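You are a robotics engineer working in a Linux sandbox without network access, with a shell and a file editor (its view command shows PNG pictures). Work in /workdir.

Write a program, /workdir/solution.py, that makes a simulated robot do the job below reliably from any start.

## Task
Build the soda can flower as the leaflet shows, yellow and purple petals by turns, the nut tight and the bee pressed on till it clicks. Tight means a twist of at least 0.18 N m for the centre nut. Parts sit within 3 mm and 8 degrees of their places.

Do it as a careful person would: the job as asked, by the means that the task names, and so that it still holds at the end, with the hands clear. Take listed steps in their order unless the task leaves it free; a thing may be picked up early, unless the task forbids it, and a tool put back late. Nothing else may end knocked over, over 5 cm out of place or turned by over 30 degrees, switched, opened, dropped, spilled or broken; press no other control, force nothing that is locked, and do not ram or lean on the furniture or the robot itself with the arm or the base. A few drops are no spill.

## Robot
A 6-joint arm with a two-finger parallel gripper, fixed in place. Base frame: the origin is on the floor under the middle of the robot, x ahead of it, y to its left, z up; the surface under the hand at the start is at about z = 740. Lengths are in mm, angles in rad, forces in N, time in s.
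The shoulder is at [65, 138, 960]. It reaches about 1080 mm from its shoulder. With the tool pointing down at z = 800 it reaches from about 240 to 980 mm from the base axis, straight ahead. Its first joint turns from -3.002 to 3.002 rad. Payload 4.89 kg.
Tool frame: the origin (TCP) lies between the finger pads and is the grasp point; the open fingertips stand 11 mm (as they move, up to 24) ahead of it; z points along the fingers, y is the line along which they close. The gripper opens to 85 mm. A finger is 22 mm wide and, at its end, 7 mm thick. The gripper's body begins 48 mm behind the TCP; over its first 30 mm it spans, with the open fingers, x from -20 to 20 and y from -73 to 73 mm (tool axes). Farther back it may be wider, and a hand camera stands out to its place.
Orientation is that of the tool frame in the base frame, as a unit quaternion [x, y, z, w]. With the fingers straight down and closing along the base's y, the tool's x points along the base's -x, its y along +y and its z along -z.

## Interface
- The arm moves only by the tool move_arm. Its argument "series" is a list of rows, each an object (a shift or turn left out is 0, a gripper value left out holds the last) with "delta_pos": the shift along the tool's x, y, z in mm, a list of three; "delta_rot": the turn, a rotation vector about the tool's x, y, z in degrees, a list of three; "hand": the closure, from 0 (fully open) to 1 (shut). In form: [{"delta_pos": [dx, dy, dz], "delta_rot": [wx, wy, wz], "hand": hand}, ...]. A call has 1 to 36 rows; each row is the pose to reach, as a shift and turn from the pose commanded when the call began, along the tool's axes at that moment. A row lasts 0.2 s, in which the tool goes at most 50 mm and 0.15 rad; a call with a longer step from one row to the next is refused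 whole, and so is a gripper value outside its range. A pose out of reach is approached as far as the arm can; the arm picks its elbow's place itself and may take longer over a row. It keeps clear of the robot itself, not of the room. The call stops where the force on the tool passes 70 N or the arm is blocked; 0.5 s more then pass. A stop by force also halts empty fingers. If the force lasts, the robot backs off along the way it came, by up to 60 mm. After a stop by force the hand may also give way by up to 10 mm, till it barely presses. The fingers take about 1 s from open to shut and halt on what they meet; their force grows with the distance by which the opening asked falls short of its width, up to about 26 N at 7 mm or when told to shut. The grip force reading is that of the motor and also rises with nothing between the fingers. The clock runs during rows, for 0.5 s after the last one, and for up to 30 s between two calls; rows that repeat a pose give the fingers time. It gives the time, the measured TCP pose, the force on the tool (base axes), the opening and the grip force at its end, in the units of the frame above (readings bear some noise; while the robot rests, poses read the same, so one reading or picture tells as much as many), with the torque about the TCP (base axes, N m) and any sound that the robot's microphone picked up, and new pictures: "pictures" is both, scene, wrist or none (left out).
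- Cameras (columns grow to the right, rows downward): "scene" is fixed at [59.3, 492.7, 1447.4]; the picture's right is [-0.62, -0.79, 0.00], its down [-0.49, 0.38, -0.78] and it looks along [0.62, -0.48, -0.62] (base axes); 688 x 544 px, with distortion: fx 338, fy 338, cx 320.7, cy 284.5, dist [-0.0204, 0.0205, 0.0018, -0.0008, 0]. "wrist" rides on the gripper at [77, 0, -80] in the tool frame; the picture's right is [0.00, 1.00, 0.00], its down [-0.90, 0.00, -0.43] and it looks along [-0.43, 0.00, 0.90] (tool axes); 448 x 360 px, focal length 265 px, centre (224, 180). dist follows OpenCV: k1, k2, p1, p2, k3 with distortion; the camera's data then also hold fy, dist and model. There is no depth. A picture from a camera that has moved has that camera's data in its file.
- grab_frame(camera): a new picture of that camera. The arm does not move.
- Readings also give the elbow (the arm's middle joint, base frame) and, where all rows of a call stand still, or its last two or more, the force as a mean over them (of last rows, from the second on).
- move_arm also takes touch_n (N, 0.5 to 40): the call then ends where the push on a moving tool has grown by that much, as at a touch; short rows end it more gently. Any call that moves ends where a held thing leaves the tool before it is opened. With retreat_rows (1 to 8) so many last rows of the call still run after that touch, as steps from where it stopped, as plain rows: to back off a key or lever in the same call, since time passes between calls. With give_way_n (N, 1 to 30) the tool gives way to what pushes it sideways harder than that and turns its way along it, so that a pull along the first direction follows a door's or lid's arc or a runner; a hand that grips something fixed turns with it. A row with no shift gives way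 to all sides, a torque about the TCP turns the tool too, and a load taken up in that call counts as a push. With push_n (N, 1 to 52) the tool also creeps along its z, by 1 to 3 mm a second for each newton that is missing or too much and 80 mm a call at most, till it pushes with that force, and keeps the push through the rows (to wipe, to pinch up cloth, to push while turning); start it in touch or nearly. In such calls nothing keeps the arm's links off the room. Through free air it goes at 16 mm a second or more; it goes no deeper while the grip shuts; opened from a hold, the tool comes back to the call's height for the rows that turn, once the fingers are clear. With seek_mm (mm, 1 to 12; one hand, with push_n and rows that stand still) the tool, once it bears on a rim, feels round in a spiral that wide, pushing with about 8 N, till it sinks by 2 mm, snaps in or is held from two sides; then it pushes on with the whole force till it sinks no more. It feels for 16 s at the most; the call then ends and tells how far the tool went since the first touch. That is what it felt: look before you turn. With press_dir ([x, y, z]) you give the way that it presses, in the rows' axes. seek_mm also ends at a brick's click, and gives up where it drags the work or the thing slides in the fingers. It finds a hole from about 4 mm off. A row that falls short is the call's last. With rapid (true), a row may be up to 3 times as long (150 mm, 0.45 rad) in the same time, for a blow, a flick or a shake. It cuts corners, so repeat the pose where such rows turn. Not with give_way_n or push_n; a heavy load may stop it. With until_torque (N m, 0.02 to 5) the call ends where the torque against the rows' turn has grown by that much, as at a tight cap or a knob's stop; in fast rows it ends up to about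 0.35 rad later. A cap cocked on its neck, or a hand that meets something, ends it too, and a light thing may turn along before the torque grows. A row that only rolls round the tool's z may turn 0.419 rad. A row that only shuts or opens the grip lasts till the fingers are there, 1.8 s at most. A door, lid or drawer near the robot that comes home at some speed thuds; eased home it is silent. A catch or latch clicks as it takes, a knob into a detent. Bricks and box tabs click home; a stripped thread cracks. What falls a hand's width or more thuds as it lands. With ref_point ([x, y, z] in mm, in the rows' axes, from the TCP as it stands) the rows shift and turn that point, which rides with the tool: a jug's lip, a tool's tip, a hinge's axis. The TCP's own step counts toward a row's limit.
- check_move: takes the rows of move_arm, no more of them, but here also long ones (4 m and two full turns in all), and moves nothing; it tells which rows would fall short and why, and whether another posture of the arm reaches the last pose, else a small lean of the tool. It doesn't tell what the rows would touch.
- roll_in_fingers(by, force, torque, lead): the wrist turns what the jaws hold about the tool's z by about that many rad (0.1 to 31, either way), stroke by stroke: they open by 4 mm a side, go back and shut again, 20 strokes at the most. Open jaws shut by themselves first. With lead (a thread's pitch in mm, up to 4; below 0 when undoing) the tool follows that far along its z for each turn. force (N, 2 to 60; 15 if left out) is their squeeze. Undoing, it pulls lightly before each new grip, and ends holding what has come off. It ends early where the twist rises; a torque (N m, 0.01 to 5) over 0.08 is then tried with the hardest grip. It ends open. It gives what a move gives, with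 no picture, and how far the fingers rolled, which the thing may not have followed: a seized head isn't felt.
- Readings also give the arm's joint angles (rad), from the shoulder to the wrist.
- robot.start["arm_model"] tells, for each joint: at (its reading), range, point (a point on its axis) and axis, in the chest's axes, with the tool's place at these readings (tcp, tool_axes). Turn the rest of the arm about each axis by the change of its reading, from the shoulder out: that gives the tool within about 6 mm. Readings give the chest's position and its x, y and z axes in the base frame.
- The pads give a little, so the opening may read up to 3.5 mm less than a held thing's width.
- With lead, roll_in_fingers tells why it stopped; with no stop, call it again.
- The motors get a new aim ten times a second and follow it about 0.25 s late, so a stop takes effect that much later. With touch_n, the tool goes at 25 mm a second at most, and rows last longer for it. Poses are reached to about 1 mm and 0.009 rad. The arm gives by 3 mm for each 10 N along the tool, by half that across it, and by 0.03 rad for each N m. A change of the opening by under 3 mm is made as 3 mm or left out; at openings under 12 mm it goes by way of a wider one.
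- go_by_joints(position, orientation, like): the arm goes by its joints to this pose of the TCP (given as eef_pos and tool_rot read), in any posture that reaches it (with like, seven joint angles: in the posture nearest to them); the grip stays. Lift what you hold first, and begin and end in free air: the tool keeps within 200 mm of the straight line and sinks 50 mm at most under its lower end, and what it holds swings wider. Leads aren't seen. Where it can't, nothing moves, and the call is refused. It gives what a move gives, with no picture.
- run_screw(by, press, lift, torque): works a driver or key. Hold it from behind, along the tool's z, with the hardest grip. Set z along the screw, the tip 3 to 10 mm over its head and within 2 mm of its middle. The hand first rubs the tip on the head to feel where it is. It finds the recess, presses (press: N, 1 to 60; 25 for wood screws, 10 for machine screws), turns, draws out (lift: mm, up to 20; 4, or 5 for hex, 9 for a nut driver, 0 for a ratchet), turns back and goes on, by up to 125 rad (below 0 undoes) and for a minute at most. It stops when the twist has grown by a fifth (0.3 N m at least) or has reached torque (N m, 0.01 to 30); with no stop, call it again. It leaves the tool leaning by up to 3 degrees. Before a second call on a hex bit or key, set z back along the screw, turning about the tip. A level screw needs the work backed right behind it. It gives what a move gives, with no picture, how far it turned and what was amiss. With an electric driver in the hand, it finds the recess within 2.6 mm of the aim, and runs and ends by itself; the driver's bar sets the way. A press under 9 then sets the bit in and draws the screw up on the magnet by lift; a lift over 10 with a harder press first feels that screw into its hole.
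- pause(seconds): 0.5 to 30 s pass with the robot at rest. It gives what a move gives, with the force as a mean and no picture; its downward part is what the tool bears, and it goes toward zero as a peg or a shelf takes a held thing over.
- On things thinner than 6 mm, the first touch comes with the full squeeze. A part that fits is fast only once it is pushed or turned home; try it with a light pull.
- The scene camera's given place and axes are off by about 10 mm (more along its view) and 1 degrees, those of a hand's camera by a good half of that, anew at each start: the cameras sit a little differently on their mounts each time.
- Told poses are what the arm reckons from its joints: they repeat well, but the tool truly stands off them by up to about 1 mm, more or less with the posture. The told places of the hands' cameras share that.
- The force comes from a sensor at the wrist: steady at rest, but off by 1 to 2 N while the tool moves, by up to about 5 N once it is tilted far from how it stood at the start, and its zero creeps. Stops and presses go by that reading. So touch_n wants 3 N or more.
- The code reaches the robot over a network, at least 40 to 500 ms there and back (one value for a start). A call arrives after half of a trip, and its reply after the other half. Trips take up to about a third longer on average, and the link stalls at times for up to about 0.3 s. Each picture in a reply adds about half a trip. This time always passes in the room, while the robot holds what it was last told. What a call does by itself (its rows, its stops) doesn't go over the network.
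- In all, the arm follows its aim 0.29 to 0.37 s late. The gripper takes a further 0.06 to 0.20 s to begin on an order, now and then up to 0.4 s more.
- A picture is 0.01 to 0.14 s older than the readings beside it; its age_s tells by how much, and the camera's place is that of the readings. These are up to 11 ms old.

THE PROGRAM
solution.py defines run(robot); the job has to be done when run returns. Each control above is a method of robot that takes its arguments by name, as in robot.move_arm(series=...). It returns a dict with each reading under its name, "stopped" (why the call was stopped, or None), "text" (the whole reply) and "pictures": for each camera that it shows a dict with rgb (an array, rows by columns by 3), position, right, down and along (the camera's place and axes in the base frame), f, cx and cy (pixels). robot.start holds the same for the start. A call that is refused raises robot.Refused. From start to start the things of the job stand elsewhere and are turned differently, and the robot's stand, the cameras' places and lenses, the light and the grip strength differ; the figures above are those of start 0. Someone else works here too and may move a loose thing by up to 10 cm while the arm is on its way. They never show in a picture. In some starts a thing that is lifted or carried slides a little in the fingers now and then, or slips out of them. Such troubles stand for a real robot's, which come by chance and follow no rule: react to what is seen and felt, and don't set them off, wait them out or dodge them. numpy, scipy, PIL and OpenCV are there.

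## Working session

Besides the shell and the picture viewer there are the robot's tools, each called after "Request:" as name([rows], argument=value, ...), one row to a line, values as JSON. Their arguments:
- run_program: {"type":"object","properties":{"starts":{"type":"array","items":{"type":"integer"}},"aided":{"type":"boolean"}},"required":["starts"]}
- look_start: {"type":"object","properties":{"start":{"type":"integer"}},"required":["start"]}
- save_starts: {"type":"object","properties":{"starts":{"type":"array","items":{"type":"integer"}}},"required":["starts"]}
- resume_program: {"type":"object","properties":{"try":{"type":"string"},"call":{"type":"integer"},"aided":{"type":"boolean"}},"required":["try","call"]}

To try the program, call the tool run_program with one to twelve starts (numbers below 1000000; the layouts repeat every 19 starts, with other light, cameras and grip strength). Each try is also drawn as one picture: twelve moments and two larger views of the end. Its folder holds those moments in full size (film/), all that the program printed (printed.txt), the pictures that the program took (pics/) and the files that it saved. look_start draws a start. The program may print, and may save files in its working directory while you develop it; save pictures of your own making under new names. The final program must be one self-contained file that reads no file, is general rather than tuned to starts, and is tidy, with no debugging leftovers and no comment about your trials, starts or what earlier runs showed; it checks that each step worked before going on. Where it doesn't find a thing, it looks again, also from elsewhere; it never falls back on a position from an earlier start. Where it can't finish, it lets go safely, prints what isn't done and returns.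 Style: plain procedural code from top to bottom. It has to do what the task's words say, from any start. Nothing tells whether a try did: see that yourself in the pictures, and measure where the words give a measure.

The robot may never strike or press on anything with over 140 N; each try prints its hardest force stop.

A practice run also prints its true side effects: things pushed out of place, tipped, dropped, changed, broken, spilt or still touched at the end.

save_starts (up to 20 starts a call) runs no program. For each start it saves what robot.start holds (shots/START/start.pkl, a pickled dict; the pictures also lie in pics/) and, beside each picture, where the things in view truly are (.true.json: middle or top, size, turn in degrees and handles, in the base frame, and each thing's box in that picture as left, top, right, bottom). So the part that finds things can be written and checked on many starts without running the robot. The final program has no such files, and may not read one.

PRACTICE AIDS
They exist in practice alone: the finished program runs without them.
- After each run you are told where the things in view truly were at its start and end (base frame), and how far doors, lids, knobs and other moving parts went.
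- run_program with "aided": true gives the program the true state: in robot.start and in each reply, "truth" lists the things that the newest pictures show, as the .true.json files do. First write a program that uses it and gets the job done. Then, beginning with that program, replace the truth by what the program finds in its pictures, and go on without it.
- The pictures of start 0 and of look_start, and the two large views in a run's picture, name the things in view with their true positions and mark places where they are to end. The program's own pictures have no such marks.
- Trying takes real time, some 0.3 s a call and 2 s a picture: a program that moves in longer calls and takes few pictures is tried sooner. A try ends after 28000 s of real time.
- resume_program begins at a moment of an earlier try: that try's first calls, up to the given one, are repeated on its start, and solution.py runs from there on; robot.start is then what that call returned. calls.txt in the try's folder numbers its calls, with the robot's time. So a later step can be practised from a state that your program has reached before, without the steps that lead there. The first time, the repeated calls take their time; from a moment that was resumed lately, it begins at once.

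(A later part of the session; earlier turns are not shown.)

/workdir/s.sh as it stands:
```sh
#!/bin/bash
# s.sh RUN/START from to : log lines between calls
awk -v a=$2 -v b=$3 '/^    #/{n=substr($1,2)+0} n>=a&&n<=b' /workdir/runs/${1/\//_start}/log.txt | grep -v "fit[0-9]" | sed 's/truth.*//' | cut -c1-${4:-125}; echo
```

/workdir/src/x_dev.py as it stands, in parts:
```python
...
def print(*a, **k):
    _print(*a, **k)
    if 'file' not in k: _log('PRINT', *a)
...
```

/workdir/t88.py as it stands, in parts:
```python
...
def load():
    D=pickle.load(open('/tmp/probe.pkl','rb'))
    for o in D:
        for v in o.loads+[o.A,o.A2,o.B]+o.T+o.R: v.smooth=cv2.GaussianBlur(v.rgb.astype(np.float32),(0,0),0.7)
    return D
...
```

```bash
cd /workdir && cat src/40_parts.py
```

```text
# ---------------------------------------------------------------- shapes of the parts
# A ring part's origin is the middle of its underside. A petal's origin is the foot of its
# knob, with z up the knob and x towards the blade.

TABLE_Z, STEM_TOP, HUB_THICK, SLOT_RADIUS, DOME_HOLE = 740.0, 934.0, 14.0, 44.0, 13.0
KNOB_RADIUS, KNOB_HEIGHT = 6.27, 16.45
TAB = np.array([4.77, 2.4, -11.7])
TAB_END = TAB * UP
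SLOT = np.array([5.3, 2.75])
STEM_OVER_HUB = 40.8
TAB_AIM = np.array([0.17, 0.02, 1.3])

# Blades as stations along x, with the half width and the height of the edge there.
PETAL_BLADE = ([7, 14, 22, 30, 38, 46, 54, 60, 65, 68], [5.1, 7.7, 11.6, 14.5, 16.05, 15.7, 13.2, 9.5, 5.3, 2.2],
               [3.1, 5.85, 8.45, 11.05, 13.2, 14.9, 15.85, 16.3, 16.5, 16.5])
LEAF_BLADE = ([14, 22, 30, 38, 46, 54, 60, 65], [6.5, 9.9, 12.6, 14.0, 13.6, 10.7, 7.4, 3.3],
              [4.4, 6.7, 8.8, 10.8, 12.8, 13.3, 13.6, 13.4])
SEPAL_BLADE = [13, 18, 23, 28, 33], [5.3, 6.6, 7.2, 6.9, 5.1], [3.8, 4.7, 5.7, 6.5, 6.8]


def ring(radius, z, count=12, first=0.0):
    return radius * spoke(first + np.arange(count) * 360 / count) + z * UP


def arms(radii, z, count):
    return np.vstack([ring(radius, z, count) for radius in radii])


def arc(radius, z, angles):
    return radius * spoke(angles) + z * UP, spoke(angles + 90)


def circle(radius, z, count=28):
    return arc(radius, z, np.arange(count) * 360 / count)


def flanks(radius, heights, eye):
    """The two sides of an upright cylinder as the eye sees them."""
    aside = np.degrees(np.arccos(min(1.0, radius / np.hypot(eye[0], eye[1]))))
    points = np.array([radius * spoke(heading(eye) + s * aside) + z * UP for s in (-1, 1) for z in heights])
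    return points, np.tile(UP, (len(points), 1))


def joined(*curves):
    return np.vstack([c[0] for c in curves]), np.vstack([c[1] for c in curves])


def blade(xs, across, margin=0.0, form=PETAL_BLADE):
    """Points on a blade; across runs from -1 to 1."""
    stations, halves, heights = form
    return np.array([[x, a * (np.interp(x, stations, halves) + margin), np.interp(x, stations, heights)]
                     for x in xs for a in across])


def knob_outline(eye):
    far_top = arc(KNOB_RADIUS, KNOB_HEIGHT, heading(-eye) + np.linspace(-70, 70, 11))
    near_foot = arc(KNOB_RADIUS, 0.0, heading(eye) + np.linspace(-60, 60, 7))
    return joined(far_top, near_foot, flanks(KNOB_RADIUS, np.linspace(3, 15, 7), eye))


def tab_outline(eye):
    """The edges that bound the tab as the eye sees it, as far as the knob leaves them in sight."""
    points, tangents = [], []
    for axis, along in enumerate(np.eye(3)[[1, 0]]):
        for side in (-1, 1):
            face, facing = side * TAB * np.eye(3)[axis], side * eye[axis] > TAB[axis]
            if facing != (eye[2] < TAB[2]):
                points += [face + TAB_END + s * along * TAB for s in np.linspace(-0.55, 0.55, 7)]
                tangents += [along] * 7
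            for end in (-1, 1):
                if facing and end * eye @ along < TAB @ along:
                    points += [face + end * along * TAB + z * UP for z in np.linspace(-10.5, -5, 6)]
                    tangents += [UP] * 6
    points, tangents = np.reshape(points, (-1, 3)), np.reshape(tangents, (-1, 3))
    passing = points - (eye - points) * points[:, 2:] / np.maximum(eye[2] - points[:, 2:], 1e-6)
    seen = np.hypot(passing[:, 0], passing[:, 1]) > KNOB_RADIUS + 0.8
    return points[seen], tangents[seen]


def blade_edges(xs, form=PETAL_BLADE):
    behind, points, ahead = (blade(xs + step, (-1, 1), 0.0, form) for step in (-2, 0, 2))
    return points, unit(ahead - behind)


def collar_outline(form, count, height):
    """The top of a collar and the edges of the blades round it."""
    points, tangents = blade_edges(np.arange(form[0][0], form[0][-1], 4.0), form)
    blades = [(points @ attitude(yaw).T, tangents @ attitude(yaw).T) for yaw in np.arange(count) * 360 / count]
    return joined(*blades, circle(9, height), circle(4.4, height - 1, 16))


def petal_outline(eye):
    return joined(blade_edges(np.linspace(10, 64, 19)), knob_outline(eye))


def whole_petal_outline(eye):
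    return joined(petal_outline(eye), tab_outline(eye))


def petal_top_outline(eye):
    """What shows of a petal's knob and blade between the fingers."""
    far_top = arc(KNOB_RADIUS, KNOB_HEIGHT, heading(-eye) + np.linspace(-60, 60, 9))
    near_foot = arc(KNOB_RADIUS, 0.0, heading(eye) + np.linspace(-50, 50, 7))
    return joined(far_top, near_foot, blade_edges(np.linspace(28, 66, 11)))


def held_petal_outline(eye):
    return joined(tab_outline(eye), petal_top_outline(eye))


def slot_outline(index):
    out, along = spoke(36 * index), spoke(36 * index + 90)
    points = [(SLOT_RADIUS + r) * out + s * SLOT[1] * along for r in (-3, -1, 1, 3) for s in (-1, 1)]
    points += [(SLOT_RADIUS + r * SLOT[0]) * out + s * along for r in (-1, 1) for s in (-0.8, 0.8)]
    return np.array(points) + (HUB_THICK - 0.9) * UP, np.array([out] * 8 + [along] * 4)


def hub_outline(eye, free=range(10)):
    points, tangents = circle(54.65, HUB_THICK, 20)
    return joined((points - 4 * tangents, tangents), (points + 4 * tangents, tangents), *map(slot_outline, free))


def slot_window(index, eye):
    """The edges of the patch in which the eye sees through a slot."""
    middle, axes = SLOT_RADIUS * spoke(36 * index), attitude(36 * index)
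    eye = (eye - middle) @ axes
    sides = [(x, s * SLOT[1], 0) for x in np.arange(-4.5, 4.6, 0.5) for s in (-1, 1)]
    ends = [(s * SLOT[0], y, 0) for y in (-1.5, -0.5, 0.5, 1.5) for s in (-1, 1)]
    along = np.array([(1.0, 0, 0)] * len(sides) + [(0, 1.0, 0)] * len(ends))
    edges = []
    for z, other in ((HUB_THICK - 1, 0), (0, HUB_THICK - 1)):
        rim = np.array(sides + ends) + z * UP
        passing = rim + (eye - rim) * (other - z) / (eye[2] - z)
        seen = (abs(passing[:, :2]) < SLOT - 0.8 * along[:, :2]).all(1)
        edges.append((rim[seen] @ axes.T + middle, along[seen] @ axes.T))
    return joined(*edges)


def raised_hub_outline(eye, free):
    """The hub against what lies below it: its rim and the windows of its free slots."""
    points, tangents = circle(54.65, HUB_THICK, 20)
    return joined(*[(points + s * tangents, tangents) for s in (-6.5, -4, 4, 6.5)], *[slot_window(index, eye) for index in free])


def wing_points(grow, count):
    a = np.radians(np.arange(count) * 360 / count)
    return np.vstack([np.column_stack([-1.0 + grow * 7.0 * np.cos(a), side * (12.2 + grow * 10.8 * np.sin(a)),
                                       27.4 + 0 * a]) for side in (-1, 1)])


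def bee_outline(eye):
    points = wing_points(1.0, 20)
    tangents = np.vstack([np.roll(wing, 1, 0) - np.roll(wing, -1, 0) for wing in np.split(points, 2)])
    return points, unit(tangents)


def tube_outline(eye):
    """A spacer seen from any side: its flanks, the end that faces the eye and the rim of the other end."""
    near, far = (16.0, 0.0) if eye[2] > 8 else (0.0, 16.0)
    return joined(flanks(8.5, np.linspace(2, 14, 6), eye), circle(4.4, near, 12), arc(8.5, near, heading(-eye) + np.linspace(-70, 70, 9)),
                  arc(8.5, far, heading(eye) + np.linspace(-70, 70, 9)))


def stand_outline(eye):
    return joined(circle(66.0, 54.0, 48), circle(57.0, 53.0, 32))


def stem_outline(eye):
    top = STEM_TOP - TABLE_Z
    return joined(flanks(4.0, top - np.arange(2, 11, 2), eye), arc(4.0, top - 0.8, heading(-eye) + np.linspace(-80, 80, 13)))


KNOB_MARKS = np.vstack([ring(3.5, z, 4) for z in (4, 9, 14)])
ANY_BUT = {name: " ".join(other for other in PALETTE if other != name) for name in PALETTE}


def slot_match(hub, views):
    """How well the views show a slot's mouth or a knob at each of the hub's ten places."""
    mouth = np.array([(x, y, -0.5) for x in (-3, 0, 3) for y in (-1.5, 1.5)])
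    seats = SLOT_RADIUS * spoke(36 * np.arange(10)) + HUB_THICK * UP
    poses = hub[0] + seats @ hub[1].T, np.array([hub[1] @ attitude(36 * index) for index in range(10)])
    return np.maximum(colour_match([(mouth, ANY_BUT["wood"] + " dark")], *poses, views),
                      colour_match([(KNOB_MARKS, "brown black")], *poses, views)).mean()


def petal_marks(colour):
    return [(KNOB_MARKS, "brown black"),
            (blade((14, 20, 27, 34, 41, 48, 54), (-0.7, -0.25, 0.25, 0.7)), colour + " white"),
            (blade((16, 24, 32, 40, 48, 56, 63), (-1, 1), 3.5), ANY_BUT[colour].replace("white", ""))]


def shape(**facts):
    """What is known of a kind of part.

    marks: groups of points with the colours that they show. outline: its edges, for an eye.
    sure: the least score that counts as a match.
    seeds: colours, height and area of the patch that gives it away; middle: that patch's middle.
    rests: pitch, roll and height of the middle as it may lie; play: how far it may be off that.
    period: the turn after which it looks the same. bulk: spheres (x, y, z, radius) that cover it.
    width, opening, tips: how it is gripped. downs: penalty, pitch and roll for setting it down.
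    """
    usual = dict(sure=0.55, middle=0 * UP, rests=[(0, 0, 0)], play=0.0, downs=[(0, 0, 0)], hull=np.zeros((1, 3)))
    return SimpleNamespace(**{**usual, **facts})


SHAPES = {
    "spacer": shape(
        marks=[(ring(7, 16), "wood yellow"), (ring(1.2, 15, 4), "dark"), (ring(19, 8), "table")],
        outline=lambda eye: joined(circle(8.5, 16), circle(4.4, 15, 16)), seeds=[("wood yellow", 9, 120, 700)],
        period=0, width=16.5, opening=34, tips=5, bulk=[(0, 0, 8, 11)]),
    "leaves": shape(
        marks=[(np.array([(s * x, y, 7) for s in (-1, 1) for x in (30, 40, 50) for y in (-6, 0, 6)]), "green white"),
               (ring(1.2, 11, 4), "dark"),
               (np.array([(x, s * y, 7) for s in (-1, 1) for x, y in ((-45, 21), (-18, 16), (0, 19), (18, 16), (45, 21))]), "table")],
        outline=lambda eye: collar_outline(LEAF_BLADE, 2, 12), seeds=[("green white", 8, 1500, 4200)],
        period=180, width=17.9, opening=34, tips=4, bulk=[(x, 0, 6, 14) for x in range(-56, 57, 16)]),
    "calyx": shape(
        marks=[(arms((17, 23, 29), 9, 5), "green white"), (ring(1.2, 15, 4), "dark"),
               (np.vstack([ring(30, 9, 5, 36), ring(48, 9, 10)]), "table")],
        outline=lambda eye: collar_outline(SEPAL_BLADE, 5, 16), seeds=[("green white", 9, 1500, 4800)],
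        period=72, width=17.7, opening=30, tips=9, bulk=[(*point, 13) for point in arms((10, 28), 6, 5)]),
    "hub": shape(
        marks=[(np.vstack([ring(28, 14), ring(46, 14, 10, 18)]), "wood yellow white"),
               (arms((42, 44, 46), 13.5, 10), "dark"), (ring(66, 7, 16), ANY_BUT["wood"])],
        outline=hub_outline, seeds=[("wood white", 12, 7500, 13000)],
        period=36, width=26, opening=42, tips=16, bulk=[(*point, 7) for point in arms((24, 37, 48), 7, 20)] + [(0, 0, 13, 14)]),
    "dome": shape(
        marks=[(arms((9, 17), 14, 8), "white grey"), (ring(1.2, 13.6, 4), "dark"), (ring(35, 8, 16), "table")],
        outline=lambda eye: joined(circle(4.4, 13.6), circle(21.5, 16)), seeds=[("white grey", 12, 1100, 3200)],
        period=0, width=52, opening=68, tips=3, bulk=[(*point, 13) for point in ring(15, 8, 6)]),
    "nut": shape(
        marks=[(ring(10, 14), "brown"), (ring(1.2, 13.5, 4), "dark"), (ring(23, 8, 16), "table")],
        outline=lambda eye: joined(circle(13.7, 14, 36), circle(4.2, 14, 16)), seeds=[("brown black", 9, 450, 1300)],
        period=0, width=27.5, opening=44, tips=6.5, bulk=[(0, 0, 7, 15)]),
    "bee": shape(
        marks=[(wing_points(0.55, 8), "white grey"), (ring(1.8, 21, 5) + [11.6, 0, 0], "dark"),
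               (ring(1.8, 21, 5) + [-9.5, 0, 0], "yellow wood"), (ring(34, 20, 16), "table")],
        outline=bee_outline, seeds=[("white yellow", 26, 120, 1300)],
        period=360, width=47.6, opening=66, tips=12, bulk=[(0, y, 22, 12) for y in (-13, 0, 13)] + [(0, 0, 8, 10)]),
    "stand": shape(
        marks=[(ring(62, 54, 24), "clay brown"), (arms((25, 45), 52, 8), "grey")],
        outline=stand_outline, seeds=[("clay", 50, 11000, 20000)], period=0,
        bulk=[(*point, 14) for z, rim in ((14, 44), (40, 52)) for point in arms((25, rim), z, 20)] + [(0, 0, z, 5) for z in range(60, 191, 10)]),
}
PETAL = dict(period=360, width=12.7, bulk=[(0, 0, 9, 8), (0, 0, -6, 6)] + [(*point, 6) for point in blade(range(16, 68, 10), (-0.6, 0.6))],
             hull=np.vstack([blade(PETAL_BLADE[0], (-1, 1)), ring(KNOB_RADIUS, 0), ring(KNOB_RADIUS, KNOB_HEIGHT),
                             [TAB * (x, y, 1) for x in (-1, 1) for y in (-1, 1)]]))
for colour in ("yellow", "purple"):
    SHAPES[colour] = shape(
        **PETAL, marks=petal_marks(colour), outline=petal_outline, seeds=[(colour, 22, 250, 2200)], middle=np.array([38, 0, 12]),
        rests=[(3, 0, 31), (4, 0, 22), (22, 0, 10), (42, 0, -2)], play=1.0, opening=18.5, tips=8.5, downs=[(0, 22, 0)])

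# Tumbled parts are gripped from a side that is to come up. turns: that side, and how far along it
# the fingers begin. leans: how the tool may lean to it. tips: height of the fingers' lowest corner.
SHAPES["petal on its side"] = shape(
    **PETAL, outline=whole_petal_outline,
    marks=[(KNOB_MARKS, "brown black"), (np.array([(x, 0, z) for x in (-2.5, 2.5) for z in (-9, -6, -3)]), "wood"),
           (np.array([(-13, 0, -10), (-13, 0, -4), (-13, 0, 13), (-13, 0, 19), (13, 0, 19), (0, 0, 26)]), "table"),
           (np.array([(x, 0, z) for x in (-9, 9) for z in (-10, -6)] + [(0, 0, -17)]), ANY_BUT["wood"]),
           (blade((22, 32, 42, 52), (-0.6, 0, 0.6)), "yellow purple white dark")],
    seeds=[("wood", 8, 40, 330), ("brown", 8, 80, 400)], middle=2 * UP, rests=[(-13.6, roll, 6.3) for roll in (-90, 90)], play=0.3,
    sure=0.35, opening=19, turns=[(UP, 9.5)], leans=(5, 2, 8), tips=-5.2,
    downs=[(3 * abs(roll), 20 - abs(roll) / 2, roll) for roll in (-13, -9, -5, 5, 9, 13)] + [(200, -13.6, roll) for roll in (-90, 90)])
SHAPES["petal on edge"] = shape(
    **{**PETAL, "width": 2.0}, outline=whole_petal_outline, seeds=[], opening=15, downs=[(0, -13.6, roll) for roll in (-90, 90)])
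SHAPES["overturned petal"] = shape(
    **{**PETAL, "width": 9.6}, outline=lambda eye: joined(blade_edges(np.linspace(14, 64, 18)), tab_outline(eye)),
    marks=[(blade((16, 24, 32, 40, 48, 56), (-0.6, 0, 0.6)), "white grey wood"), (ring(1.5, -9, 4), "wood white"),
           (ring(5.5, 9, 8), "brown black wood"), (blade((20, 30, 40, 50, 60, 72), (-1, 1), 4.5), "table")],
    seeds=[("white grey", 5, 700, 2200)], middle=np.array([38, 0, 12]), rests=[(0, 180, 4.5)], play=0.3,
    opening=17, turns=[(spoke(90), -5), (spoke(-90), -5)], leans=(20, 12, 28), tips=-2,
    downs=[(abs(roll) - 90, -13.6, roll) for roll in (-115, -105, -95, 95, 105, 115)])
SHAPES["spacer on its side"] = shape(
    marks=[(np.vstack([ring(5, z, 4, 45) for z in (2.5, 13.5)]), "wood yellow"), (ring(0.8, 0, 3), "dark wood"),
           (np.array([(x, 0, z) for x in (-15, 15) for z in (-5, 8, 21)] + [(0, 0, -9), (0, 0, 25)]), "table")],
    outline=tube_outline, seeds=[("wood yellow", 9, 120, 700)], middle=8 * UP, rests=[(0, 90, 8.5)], period=180,
    sure=0.62, width=16.5, opening=30, turns=[(UP, 0.5), (-UP, -15.5)], leans=(30, 22, 38), tips=-6.7, bulk=[(0, 0, 8, 11)],
    downs=[(0, 0, 0), (0, 0, 180), (200, 0, 90)], hull=np.vstack([ring(8.5, 0), ring(8.5, 16)]))
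```

```bash
cd /workdir && ./s.sh 068/76 804 2000 170 | grep -v "^    #.*[0-9] *$" | grep -v "^    #.*PIC *$" | grep -v "measure\|stock\|closer\|track\|slots\|find_fl\|clear_fl\|tidy" | cut -c1-200 | head -60; cat show.py; ls runs/068_start76 | grep -v "^[rf][0-9]\|^ck" ; ls runs/068_start76/film
```

```text
  look_at (751.1 200.9 750.0) petal on its side(770.3 96.7 747.0)(-85.0 -12.7 -89.1)0.53
SHIFT petal on its side (770.3 96.7 747.0)(-85.0 -12.7 -89.1) #804
 push_out
  look_at (764.4 62.8 750.0) petal on its side(765.1 59.6 746.3)(-90.5 -13.6 -91.9)0.54
SHIFT petal on its side (765.1 59.6 746.3)(-90.5 -13.6 -91.9) #811
 pick petal on its side (765.1 59.6 746.3)(-90.5 -13.6 -91.9)
  recheck 0.60 
  recheck 0.54 
    #816 1663s move T (787.9 60.7 775.8) (3 5 0) F (-0.6 0.2 1.9) g 19.6  stopped in row 5: the force on the tool changed by as much as was asked; the commanded pose now 
PRINT Setback: the fingers met something at the petal on its side
 look_afresh
  look_at (767.4 59.1 746.4) petal on its side(765.1 60.6 746.8)(-88.3 -12.7 -92.5)0.62
SHIFT petal on its side (765.1 60.6 746.8)(-88.3 -12.7 -92.5) #838
 pick petal on its side (765.1 60.6 746.8)(-88.3 -12.7 -92.5)
  recheck 0.55 
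  recheck 0.50 
    #843 1740s move T (788.4 62.2 776.1) (4 4 0) F (-1.3 0.3 2.0) g 19.2  stopped in row 5: the force on the tool changed by as much as was asked; the commanded pose now 
PRINT Setback: the fingers met something at the petal on its side
 look_afresh
  look_at (767.3 58.9 746.6) petal on its side(765.1 60.9 746.2)(-87.2 -12.8 -91.6)0.59
SHIFT petal on its side (765.1 60.9 746.2)(-87.2 -12.8 -91.6) #865
 pick petal on its side (765.1 60.9 746.2)(-87.2 -12.8 -91.6)
  recheck 0.51 
  recheck 0.50 
    #870 1817s move T (788.2 61.7 776.0) (3 4 0) F (-1.1 0.0 1.3) g 19.2  stopped in row 5: the force on the tool changed by as much as was asked; the commanded pose now 
PRINT Setback: the fingers met something at the petal on its side
 look_afresh
  look_at (767.4 58.9 746.7) petal on its side(765.1 60.6 746.5)(-88.9 -13.1 -91.1)0.62
SHIFT petal on its side (765.1 60.6 746.5)(-88.9 -13.1 -91.1) #892
 pick petal on its side (765.1 60.6 746.5)(-88.9 -13.1 -91.1)
  recheck 0.51 
  recheck 0.53 
    #897 1894s move T (788.5 63.6 776.4) (5 4 -0) F (-1.1 0.4 1.6) g 19.2  stopped in row 5: the force on the tool changed by as much as was asked; the commanded pose now
PRINT Setback: the fingers met something at the petal on its side
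PRINT Stopped because the fingers met something at the petal on its side
PRINT Not done: yellow, yellow, purple, purple, dome, nut, bee

import sys,glob,pickle,numpy as np,cv2
from tl import sheet
# show.py run ncol scale n1 n2 ... [--box x0 y0 x1 y1] [--plain]
a=sys.argv[1:]; box=None; plain='--plain' in a
if plain: a.remove('--plain')
if '--box' in a: i=a.index('--box'); box=list(map(int,a[i+1:i+5])); del a[i:i+5]
d=glob.glob('runs/'+a[0].replace('/','_start'))[0]; ncol=int(a[1]); s=float(a[2]); ims=[]
for n in map(int,a[3:]):
    r=pickle.load(open(f'{d}/r{n:03d}.pkl','rb')); im=cv2.imdecode(r['pictures']['wrist']['rgb'],1)
    x0,y0,x1,y1=box or (0,0,448,360)
    im=cv2.resize(im[y0:y1,x0:x1],None,fx=s,fy=s,interpolation=cv2.INTER_CUBIC if s>1 else cv2.INTER_AREA)
    if not plain:
        for f in sorted(glob.glob(f'{d}/f{n:03d}_*.pkl'))+sorted(glob.glob(f'{d}/f{n+1:03d}_*.pkl')):
            for m,px in pickle.load(open(f,'rb')):
                if m==n:
                    for u,v in (px-[x0,y0]+.5)*s-.5: cv2.circle(im,(int(round(u)),int(round(v))),1,(255,0,0),-1)
    ims.append(im)
sheet(ims,ncol,'v/a.png',1,False,a[3:])
calls.txt
film
film.png
log.txt
pics
printed.txt
solution.py
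00_0s.png
01_53s.png
02_102s.png
03_166s.png
04_258s.png
05_401s.png
06_657s.png
07_815s.png
08_1010s.png
09_1247s.png
10_1549s.png
11_1899s.png
```

```bash
cd /workdir && ./s.sh 068/76 798 817 150 | grep -v measure; python3 show.py 068/76 3 1 812 813 815 803 810 --plain
```

```text
    #798 1602s move  (381.4 -583.9 832.6) (-100 -6 0) F (-0.6 -0.4 0.7) g 85.2 PIC 
    #799 1605s move  (371.2 -590.1 832.0) (-20 -6 0) F (-0.3 0.4 1.2) g 85.2 PIC 
  look_at (379.9 -593.3 750.0) purple(378.6 -592.6 752.9)(-54.5 22.9 -0.5)0.89
SHIFT petal on its side (769.7 95.4 747.0)(65.2 -13.0 90.2) #799
 push_out
    #800 1614s move  (774.7 100.6 833.6) (-0 -0 -20) F (-1.0 -0.7 1.4) g 0.0  
    #801 1617s move T (774.8 83.1 786.7) (-0 -0 -20) F (-1.2 -0.4 2.6) g 0.0  stopped in row 14: the force on the tool changed by as much as was asked
    #802 1619s move  (774.7 94.0 814.8) (-0 -0 -20) F (-0.6 -1.1 0.3) g 0.0  
    #803 1624s move  (759.3 204.1 831.2) (-160 -6 0) F (-0.7 -0.3 1.4) g 85.2 PIC 
    #804 1628s move  (748.9 210.2 832.0) (-80 -6 0) F (-0.6 -0.6 0.5) g 85.2 PIC 
  look_at (751.1 200.9 750.0) petal on its side(770.3 96.7 747.0)(-85.0 -12.7 -89.1)0.53
SHIFT petal on its side (770.3 96.7 747.0)(-85.0 -12.7 -89.1) #804
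 push_out
    #805 1631s move  (774.5 120.6 836.4) (-10 0 -0) F (-0.4 1.3 1.8) g 0.0  
    #806 1635s move T (774.6 120.6 766.9) (-10 0 -0) F (-1.1 -0.6 1.5) g 0.0  
    #807 1638s move T (766.6 75.1 767.6) (-10 -0 -0) F (-1.1 1.9 4.2) g 0.0  
    #808 1639s move  (767.5 80.4 767.0) (-10 0 -0) F (-1.0 0.0 0.8) g 0.0  
    #809 1641s move  (767.3 80.3 796.9) (-10 -0 -0) F (-0.7 0.6 0.6) g 0.0  
    #810 1646s move  (771.1 68.1 878.9) (-140 6 0) F (-1.1 0.4 1.0) g 85.2 PIC 
    #811 1648s move  (768.9 70.9 831.5) (-120 -6 -0) F (-1.1 0.1 1.9) g 85.2 PIC 
  look_at (764.4 62.8 750.0) petal on its side(765.1 59.6 746.3)(-90.5 -13.6 -91.9)0.54
SHIFT petal on its side (765.1 59.6 746.3)(-90.5 -13.6 -91.9) #811
 pick petal on its side (765.1 59.6 746.3)(-90.5 -13.6 -91.9)
    #812 1650s move  (782.1 85.7 862.1) (-120 -6 -0) F (-0.3 -0.7 0.6) g 85.2 PIC 
    #813 1658s move  (791.2 58.9 824.5) (-1 4 0) F (-1.3 0.2 2.1) g 60.0 PIC 
  recheck 0.60 
    #814 1660s move  (792.8 61.1 824.5) (3 4 -0) F (-0.7 -0.6 1.2) g 19.6  
    #815 1661s move  (789.3 60.2 786.3) (3 4 -0) F (-1.3 0.0 2.2) g 19.6 PIC 
  recheck 0.54 
    #816 1663s move T (787.9 60.7 775.8) (3 5 0) F (-0.6 0.2 1.9) g 19.6  stopped in row 5: the force on the tool changed by as much as was asked; the
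PRINT Setback: the fingers met something at the petal on its side
 look_afresh
    #817 1664s move  (791.1 60.5 805.4) (3 5 1) F (-0.5 0.4 1.1) g 19.6  
```

View /workdir/v/a.png

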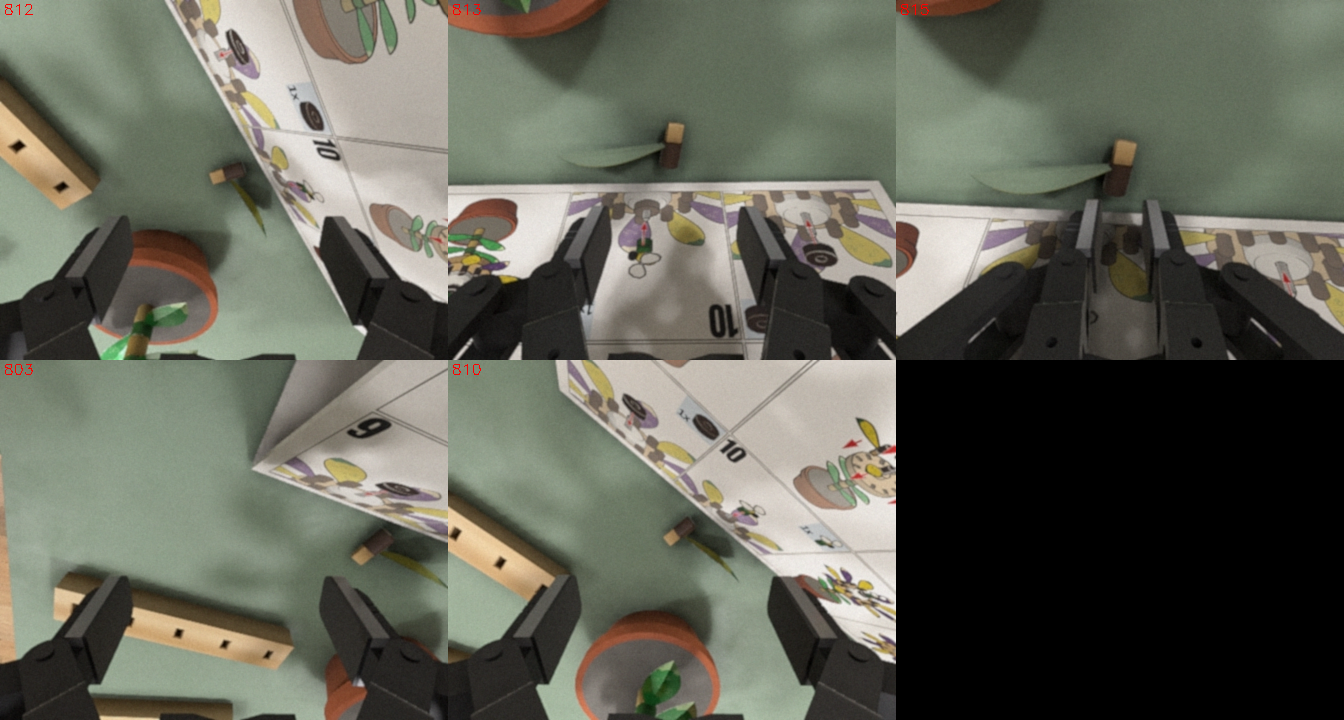

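```bash
cd /workdir && cat > q.sh <<'E'
#!/bin/bash
# q.sh RUN/START from to : terse log
./s.sh $1 $2 $3 400 | grep -v "^    #.*[0-9] *$" | grep -v "^    #.*PIC *$" | grep -v "measure\|stock\|closer\|track\|find_fl\|clear_fl\|tidy\|recheck\|let_go\| pick \|put_down" | sed 's/petal on its side/side/g; s/stopped in row .*as much as.*/TOUCH/; s/; the commanded.*//' | cut -c1-${4:-130}
E
chmod +x q.sh; ./q.sh 068/77 381 2000 | head -70
```

```text
  slots ..y.y....p
STEP 0 yellow #381
PRINT Setback: no yellow is in sight
 look_afresh
  slots ..y.y....p
  look_at (871.6 -230.2 747.0) side(874.3 -230.0 745.7)(-76.9 -13.6 90.9)0.80
  look_at (885.3 7.4 746.9) side(886.3 4.4 745.8)(31.1 -13.6 -90.8)0.74
  look_at (595.3 -755.2 743.8) False
  look_at (286.9 256.1 745.4) False
  look_at (839.0 228.1 745.8) False
  look_at (869.1 -482.9 747.2) False
  look_at (795.6 338.6 745.7) False
  look_at (886.2 7.2 746.8) side(886.9 5.1 746.0)(21.4 -13.6 -90.5)0.81
  look_at (871.8 -230.2 746.4) side(874.1 -230.2 745.9)(-77.2 -13.9 91.0)0.82
  look_at (818.5 213.7 764.5) purple(779.6 199.5 754.2)(16.7 3.3 -2.3)0.63
  look_at (279.8 -648.2 744.1) False
  look_at (277.3 -145.0 744.3) False
  look_at (800.7 458.9 743.8) False
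  look_at (288.2 60.7 744.9) False
  slots ..y.y....p
  slots ..y.y....p
  stray None
SHIFT side (874.1 -230.2 745.9)(-77.2 -13.9 91.0) #458
  resting (545.2 -300.9 753.7)(-40.0 13.5 13.0)
  look_at (545.3 -301.5 750.0) yellow(544.4 -300.3 751.8)(-45.0 22.8 0.9)0.90
SHIFT side (886.9 5.1 746.0)(21.4 -13.6 -90.5) #473
 push_out
    #475 1073s move T (882.2 20.6 770.2) (0 -0 35) F (0.1 -1.2 0.8) g 0.0  TOUCH
  look_at (906.0 -103.3 750.0) False
PRINT Setback: a part is not where it was left
 look_afresh
  slots ..y.y....p
  look_at (885.0 6.9 747.0) side(886.0 4.7 746.4)(33.0 -12.8 -91.1)0.73
  look_at (861.4 -486.1 747.4) False
  look_at (600.2 -756.0 744.1) False
  look_at (288.3 254.2 745.3) False
  look_at (922.8 460.8 745.1) False
  look_at (844.6 463.3 744.7) False
  look_at (282.0 -396.0 743.8) False
  look_at (885.7 6.3 745.9) side(886.3 4.3 745.7)(25.7 -13.5 -90.1)0.77
  look_at (813.9 459.4 744.1) False
  look_at (288.9 -642.5 743.9) False
  look_at (596.2 -752.6 743.7) False
  look_at (863.8 -487.8 745.7) False
  slots ..y.y....p
  slots ..y.y....p
  stray None
SHIFT side (886.3 4.3 745.7)(25.7 -13.5 -90.1) #552
 push_out
  look_at (874.9 69.1 750.0) side(873.8 58.6 745.8)(-128.7 -12.3 91.5)0.61
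SHIFT side (873.8 58.6 745.8)(-128.7 -12.3 91.5) #561
 push_out
  look_at (893.8 24.0 750.0) False
PRINT Setback: a part is not where it was left
 look_afresh
  slots ..y.y....p
  look_at (885.7 21.3 746.5) side(885.9 19.1 746.3)(29.9 -14.3 -90.4)0.79
  look_at (630.4 -664.9 746.1) False
  look_at (283.7 245.8 744.7) False
  look_at (286.6 -388.3 743.2) False
  look_at (866.9 -486.5 746.1) False
  look_at (587.0 -757.9 743.6) False
  look_at (294.1 133.4 743.9) False
  look_at (885.3 20.7 745.7) side(885.8 19.1 746.2)(33.4 -13.7 -91.0)0.81
  look_at (819.7 214.0 762.4) purple(773.4 209.7 754.1)(3.8 0.1 -3.7)0.63
  look_at (863.9 -484.7 746.8) False
  look_at (290.0 -638.0 744.4) False
  look_at (599.1 -755.1 744.4) False
  look_at (638.7 -659.1 746.2) False
  look_at (279.0 55.6 743.4) False
```

```bash
cd /workdir && python3 - <<'E'
import glob,re,numpy as np,collections
T=collections.defaultdict(list)
for f in sorted(glob.glob('runs/0[3-6]*/log.txt')):
    L=open(f).read().split('\n')
    kind=None
    for i,l in enumerate(L):
        if l.startswith(' pick'): kind=' '.join(l.split('(')[0].split()[1:])
        if l.startswith('  resting') and kind=='petal on its side' and '(' in l:
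            e=list(map(float,re.findall(r'\(([-\d. ]+)\)',l)[1].split()))
            nx=[m for m in L[i:i+60] if m.startswith('  look_at') or 'PRINT' in m][:1]
            if nx: T[(f[5:8]>='060',abs(round(e[2])))].append('U' if re.search('yellow|purple',nx[0]) and 'PRINT' not in nx[0] else 's' if 'look_at' in nx[0] and 'side' in nx[0] else '?')
for k in sorted(T): print(k,''.join(T[k]))
E
```

```text
(False, 9) ????????
(True, 9) U?UUsUUUsUUUUUUUUU
(True, 13) UUsssUUssssUUUUUU??s?sssssUsss?sssUsssssU
(True, 90) s?ssssssssssss
```

```bash
cd /workdir && ./s.sh 068/77 473 479 150 | grep -v measure;./s.sh 068/77 552 568 150 | grep -v measure; ls runs/068_start77/film;  python3 - <<'E'
import cv2,glob
f=sorted(glob.glob('/workdir/runs/068_start77/film/*.png'))
im=cv2.imread(f[-1]); print(im.shape)
cv2.imwrite('/workdir/v/b.png',im)
E
```

```text
    #473 1062s move  (536.4 -302.1 831.8) (0 -6 -0) F (0.8 0.6 1.0) g 85.1 PIC 
  look_at (545.3 -301.5 750.0) yellow(544.4 -300.3 751.8)(-45.0 22.8 0.9)0.90
SHIFT petal on its side (886.9 5.1 746.0)(21.4 -13.6 -90.5) #473
 push_out
    #474 1069s move  (882.4 -19.0 825.6) (-0 0 35) F (-0.4 -1.4 0.6) g 0.0  
    #475 1073s move T (882.2 20.6 770.2) (0 -0 35) F (0.1 -1.2 0.8) g 0.0  stopped in row 16: the force on the tool changed by as much as was asked; t
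    #476 1075s move  (882.1 2.2 794.9) (0 -0 35) F (0.6 -1.0 0.0) g 0.0  
    #477 1079s move  (906.8 -112.5 832.0) (100 -6 0) F (-0.3 0.7 0.4) g 85.1 PIC 
    #478 1088s move  (898.9 -104.4 880.0) (-143 4 3) F (-0.1 0.8 1.1) g 85.1  
    #479 1090s move  (897.2 -103.4 832.4) (180 6 0) F (0.7 0.3 1.1) g 85.1 PIC 
  look_at (906.0 -103.3 750.0) False
PRINT Setback: a part is not where it was left
 look_afresh

    #552 1376s move  (747.1 23.2 981.5) (-0 -6 0) F (1.1 0.7 0.9) g 85.1 PIC 
  slots ..y.y....p
  stray None
 tidy_up
SHIFT petal on its side (886.3 4.3 745.7)(25.7 -13.5 -90.1) #552
 push_out
    #553 1383s move  (891.2 -90.9 814.4) (-0 -0 48) F (0.4 -1.1 0.1) g 0.0  
    #554 1386s move T (890.3 -38.8 767.3) (-0 -0 48) F (0.6 -1.3 0.1) g 0.0  
    #555 1391s move T (877.1 37.5 767.5) (-0 -0 48) F (0.4 -1.7 0.5) g 0.0  
    #556 1392s move  (878.6 31.9 767.6) (-0 -0 48) F (0.5 -1.3 -0.1) g 0.0  
    #557 1394s move  (878.2 9.1 787.5) (0 -0 48) F (0.6 -1.2 -0.3) g 0.0  
    #558 1402s move  (900.4 49.0 935.6) (148 4 -4) F (0.8 0.4 0.6) g 85.1  
    #559 1403s move  (901.5 59.4 935.5) (160 6 0) F (0.9 0.5 1.2) g 85.1 PIC 
    #560 1411s move  (883.2 93.2 1010.2) (-83 -5 -2) F (0.9 1.3 0.4) g 85.1  
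    #561 1415s move  (892.6 99.6 874.3) (-120 -6 -0) F (0.3 1.2 0.7) g 85.1 PIC 
  look_at (874.9 69.1 750.0) petal on its side(873.8 58.6 745.8)(-128.7 -12.3 91.5)0.61
SHIFT petal on its side (873.8 58.6 745.8)(-128.7 -12.3 91.5) #561
 push_out
    #562 1423s move  (859.1 116.8 834.6) (0 -0 -20) F (1.3 0.8 0.5) g 0.0  
    #563 1427s move T (858.5 92.8 769.8) (-0 0 -20) F (1.2 1.2 0.6) g 0.0  
    #564 1430s move T (884.8 48.2 769.8) (-0 0 -20) F (1.2 1.7 0.5) g 0.0  
    #565 1431s move  (881.9 53.3 769.7) (-0 0 -20) F (1.3 1.1 1.3) g 0.0  
    #566 1433s move  (881.7 63.9 797.8) (-0 0 -20) F (1.2 0.5 0.0) g 0.0  
  look_at (893.8 24.0 750.0) False
PRINT Setback: a part is not where it was left
 look_afresh
    #567 1436s move  (881.8 74.7 826.3) (-0 0 -20) F (1.8 1.3 0.4) g 0.0  
    #568 1440s move  (880.9 73.2 1060.5) (0 -0 0) F (0.8 0.8 0.4) g 0.0  

00_0s.png
01_55s.png
02_139s.png
03_218s.png
04_341s.png
05_524s.png
06_803s.png
07_1002s.png
08_1237s.png
09_1532s.png
10_2113s.png
11_2419s.png
(400, 640, 3)
```

View /workdir/runs/068_start77/film.png

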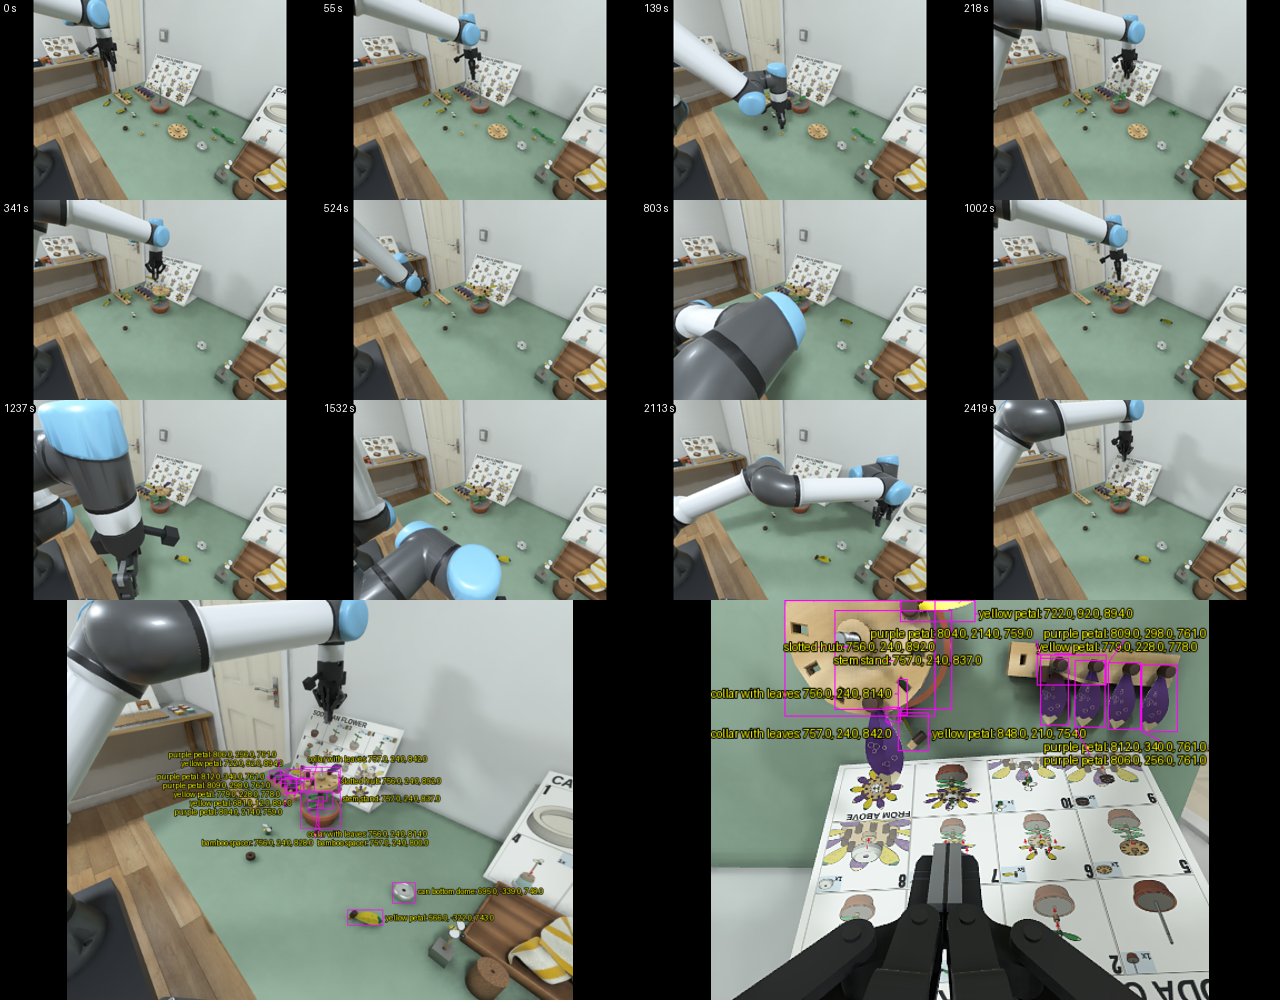

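```bash
cd /workdir && cat t60.py; cat t70.py; ls runs | cut -d_ -f1 | uniq -c | tr '\n' ' '; python3 - <<'E'
import pickle
r=pickle.load(open('/workdir/runs/061_start8/r'+sorted(__import__('os').listdir('/workdir/runs/061_start8'))[-40][1:4]+'.pkl','rb')) if 0 else None
import glob
f=sorted(glob.glob('/workdir/runs/061_start8/r*.pkl'))[-30]
r=pickle.load(open(f,'rb')); print(f)
for t in r['truth']: print(t)
E
```

```text
import sys,glob,pickle,numpy as np,collections
# distribution of seated tilts and the fate of upright petals
C=collections.Counter(); 
for d in sys.argv[1:]:
    hist=[]
    for f in sorted(glob.glob(d+'/r*.pkl'),key=lambda f:int(f.split('/r')[-1][:-4])):
        r=pickle.load(open(f,'rb')); n=int(f.split('/r')[-1][:-4]); T=r.get('truth',[])
        h=[t for t in T if 'hub' in t['name'] and 880<t['centre'][2]<897]
        if not h: continue
        h=h[0]; near=np.hypot(r['eef_pos'][0]-h['centre'][0],r['eef_pos'][1]-h['centre'][1])<60 and r['finger_gap']<15 and r['eef_pos'][2]<950
        P=[t for t in T if 'petal' in t['name'] and 65<np.hypot(*(np.array(t['centre'])-h['centre'])[:2])<85 and 885<t['centre'][2]<900]
        if near: continue
        hist.append((n,h['yaw'],[(t['yaw'],t['centre'][2],t['tilt']) for t in P],[t for t in T if 'petal' in t['name']]))
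    tr={}; ref=None; 
    for n,hy,P,_ in hist:
        for y,z,t in P:
            k=round((y-hy)%360/36)%10
            tr.setdefault(k,[])
            if not tr[k] or tr[k][-1][1]!=t: tr[k].append([n,t,n])
            tr[k][-1][2]=n
    if tr: print(d[5:], 'last',hist[-1][0],' | '.join('%d: '%k+' '.join('%d@%d-%d'%(t,n,m) for n,t,m in v) for k,v in sorted(tr.items()) if any(t<3 for _,t,_ in v)))
    for v in tr.values(): C[v[0][1]]+=1
print(sorted(C.items()))
from dev import *
import os
for S in (0,8,12,13,29,44,53):
    d='061/%d'%S; L=open(f'runs/061_start{S}/log.txt').read().split('\n'); recs=pickle.load(open(f'runs/061_start{S}/rec.pkl','rb'))
    V=[i for i,l in enumerate(L) if l.startswith('VARIANT')]
    for rec,i in zip(recs,V):
        if 'A2' not in rec: continue
        n=int(L[i+1].split()[0][1:]); vin=rv(d,n); va=rv(d,rec['A2'])
        up=next(l for l in L[i:] if 'POLL up' in l); pr=next(l for l in L[i:] if l.startswith('PROBE'))
        c,res=nums(pr)[:2]
        state.built,state.stand=rec['built'],rec['stand']; state.load=SimpleNamespace(kind=rec['kind'],held=rec['held'])
        oa=tab_offset(va,rec['index'],rec['touched']); oi=tab_offset(vin,rec['index'],rec['touched'])
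        axes=slot_pose(rec['index'],rec['hub'])[1]; yaw=heading(axes[:,0])
        new=[(int(y),int(z),int(t)) for y,z,t in re.findall(r'[yp](-?\d+):(\d+)/(\d+)',up) if abs(wrap(int(y)-yaw))<15]
        dv=(vin.p-va.p)@axes
        Rrel=axes.T@vin.R@rec['held'][1]; e=Rotation.from_matrix(Rrel).as_euler('ZYX',degrees=True)
        print(S,rec['index'],rec['kind'][0],'+' if rec['held'][1][0,1]>0 else '-','hover r,t %.2f %.2f'%tuple(oa[:2]-c),'moved %.2f %.2f'%tuple(dv[:2]),'sum r %.2f'%(oa[0]-c[0]+dv[0]),'above seat %.2f'%(vin.p[2]-rec['touched']+40.8+11.7),'ypr',np.round(e,1),'heldz %.1f x %.2f y %.2f'%(rec['held'][0][2],rec['held'][0][0],rec['held'][0][1]),new)
      1 002       1 003       1 004       1 005       1 006       1 007       1 008       1 009       1 010       1 011       1 012       1 013       1 014      10 016       9 017       3 018       6 019       1 020       6 021      12 022      12 023       2 024       4 025       1 026       1 027       1 028       1 029       1 030       2 031       2 032       4 033       1 034      12 035       2 036       2 037      10 038       1 039       1 040       1 041       1 042       1 043       1 044       1 045       1 046       1 047       1 048       1 049       1 050       1 051       1 052       1 053       1 054       1 055       1 056       1 057       1 058       1 059       1 060       8 061      12 062       1 063       1 064       1 065       1 066       1 067      12 068 /workdir/runs/061_start8/r576.pkl
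{'name': 'stem stand', 'centre': [657.0, -150.0, 837.0], 'size': [132.0, 132.0, 194.0], 'yaw': 91.0, 'tilt': 0, 'foot_top_z': [740.0, 934.0]}
{'name': 'bamboo spacer', 'centre': [656.0, -151.0, 800.0], 'size': [17.0, 17.0, 16.0], 'yaw': 176.0, 'tilt': 0, 'foot_top_z': [792.0, 808.0]}
{'name': 'collar with leaves', 'centre': [657.0, -150.0, 842.0], 'size': [136.0, 28.0, 13.0], 'yaw': 164.0, 'tilt': 0, 'foot_top_z': [836.0, 849.0]}
{'name': 'bamboo spacer', 'centre': [656.0, -150.0, 828.0], 'size': [17.0, 17.0, 16.0], 'yaw': -50.0, 'tilt': 0, 'foot_top_z': [820.0, 836.0]}
{'name': 'collar with leaves', 'centre': [656.0, -150.0, 814.0], 'size': [136.0, 28.0, 13.0], 'yaw': 7.0, 'tilt': 0, 'foot_top_z': [808.0, 821.0]}
{'name': 'bamboo spacer', 'centre': [656.0, -150.0, 855.0], 'size': [17.0, 17.0, 16.0], 'yaw': 80.0, 'tilt': 0, 'foot_top_z': [847.0, 863.0]}
{'name': 'five-pointed calyx', 'centre': [656.0, -154.0, 871.0], 'size': [73.0, 76.0, 16.0], 'yaw': -83.0, 'tilt': 0, 'foot_top_z': [863.0, 879.0]}
{'name': 'slotted hub', 'centre': [656.0, -150.0, 892.0], 'size': [109.0, 109.0, 26.0], 'yaw': -82.0, 'tilt': 0, 'foot_top_z': [879.0, 905.0]}
{'name': 'can bottom dome', 'centre': [408.0, -79.0, 748.0], 'size': [53.0, 53.0, 16.0], 'yaw': 156.0, 'tilt': 0, 'foot_top_z': [740.0, 756.0]}
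{'name': 'yellow petal', 'centre': [581.0, -137.0, 894.0], 'size': [76.0, 32.0, 29.0], 'yaw': 170.0, 'tilt': 5, 'foot_top_z': [876.0, 912.0]}
{'name': 'yellow petal', 'centre': [708.0, -205.0, 895.0], 'size': [76.0, 32.0, 29.0], 'yaw': -47.0, 'tilt': 1, 'foot_top_z': [880.0, 911.0]}
{'name': 'yellow petal', 'centre': [725.0, -117.0, 894.0], 'size': [76.0, 32.0, 29.0], 'yaw': 26.0, 'tilt': 5, 'foot_top_z': [876.0, 912.0]}
{'name': 'yellow petal', 'centre': [646.0, -75.0, 894.0], 'size': [76.0, 32.0, 29.0], 'yaw': 98.0, 'tilt': 5, 'foot_top_z': [876.0, 912.0]}
{'name': 'yellow petal', 'centre': [620.0, -217.0, 894.0], 'size': [76.0, 32.0, 29.0], 'yaw': -118.0, 'tilt': 5, 'foot_top_z': [876.0, 911.0]}
{'name': 'purple petal', 'centre': [663.0, 230.0, 761.0], 'size': [76.0, 32.0, 29.0], 'yaw': 0.0, 'tilt': 3, 'foot_top_z': [744.0, 778.0]}
{'name': 'purple petal', 'centre': [663.0, 188.0, 761.0], 'size': [76.0, 32.0, 29.0], 'yaw': 0.0, 'tilt': 3, 'foot_top_z': [744.0, 778.0]}
```

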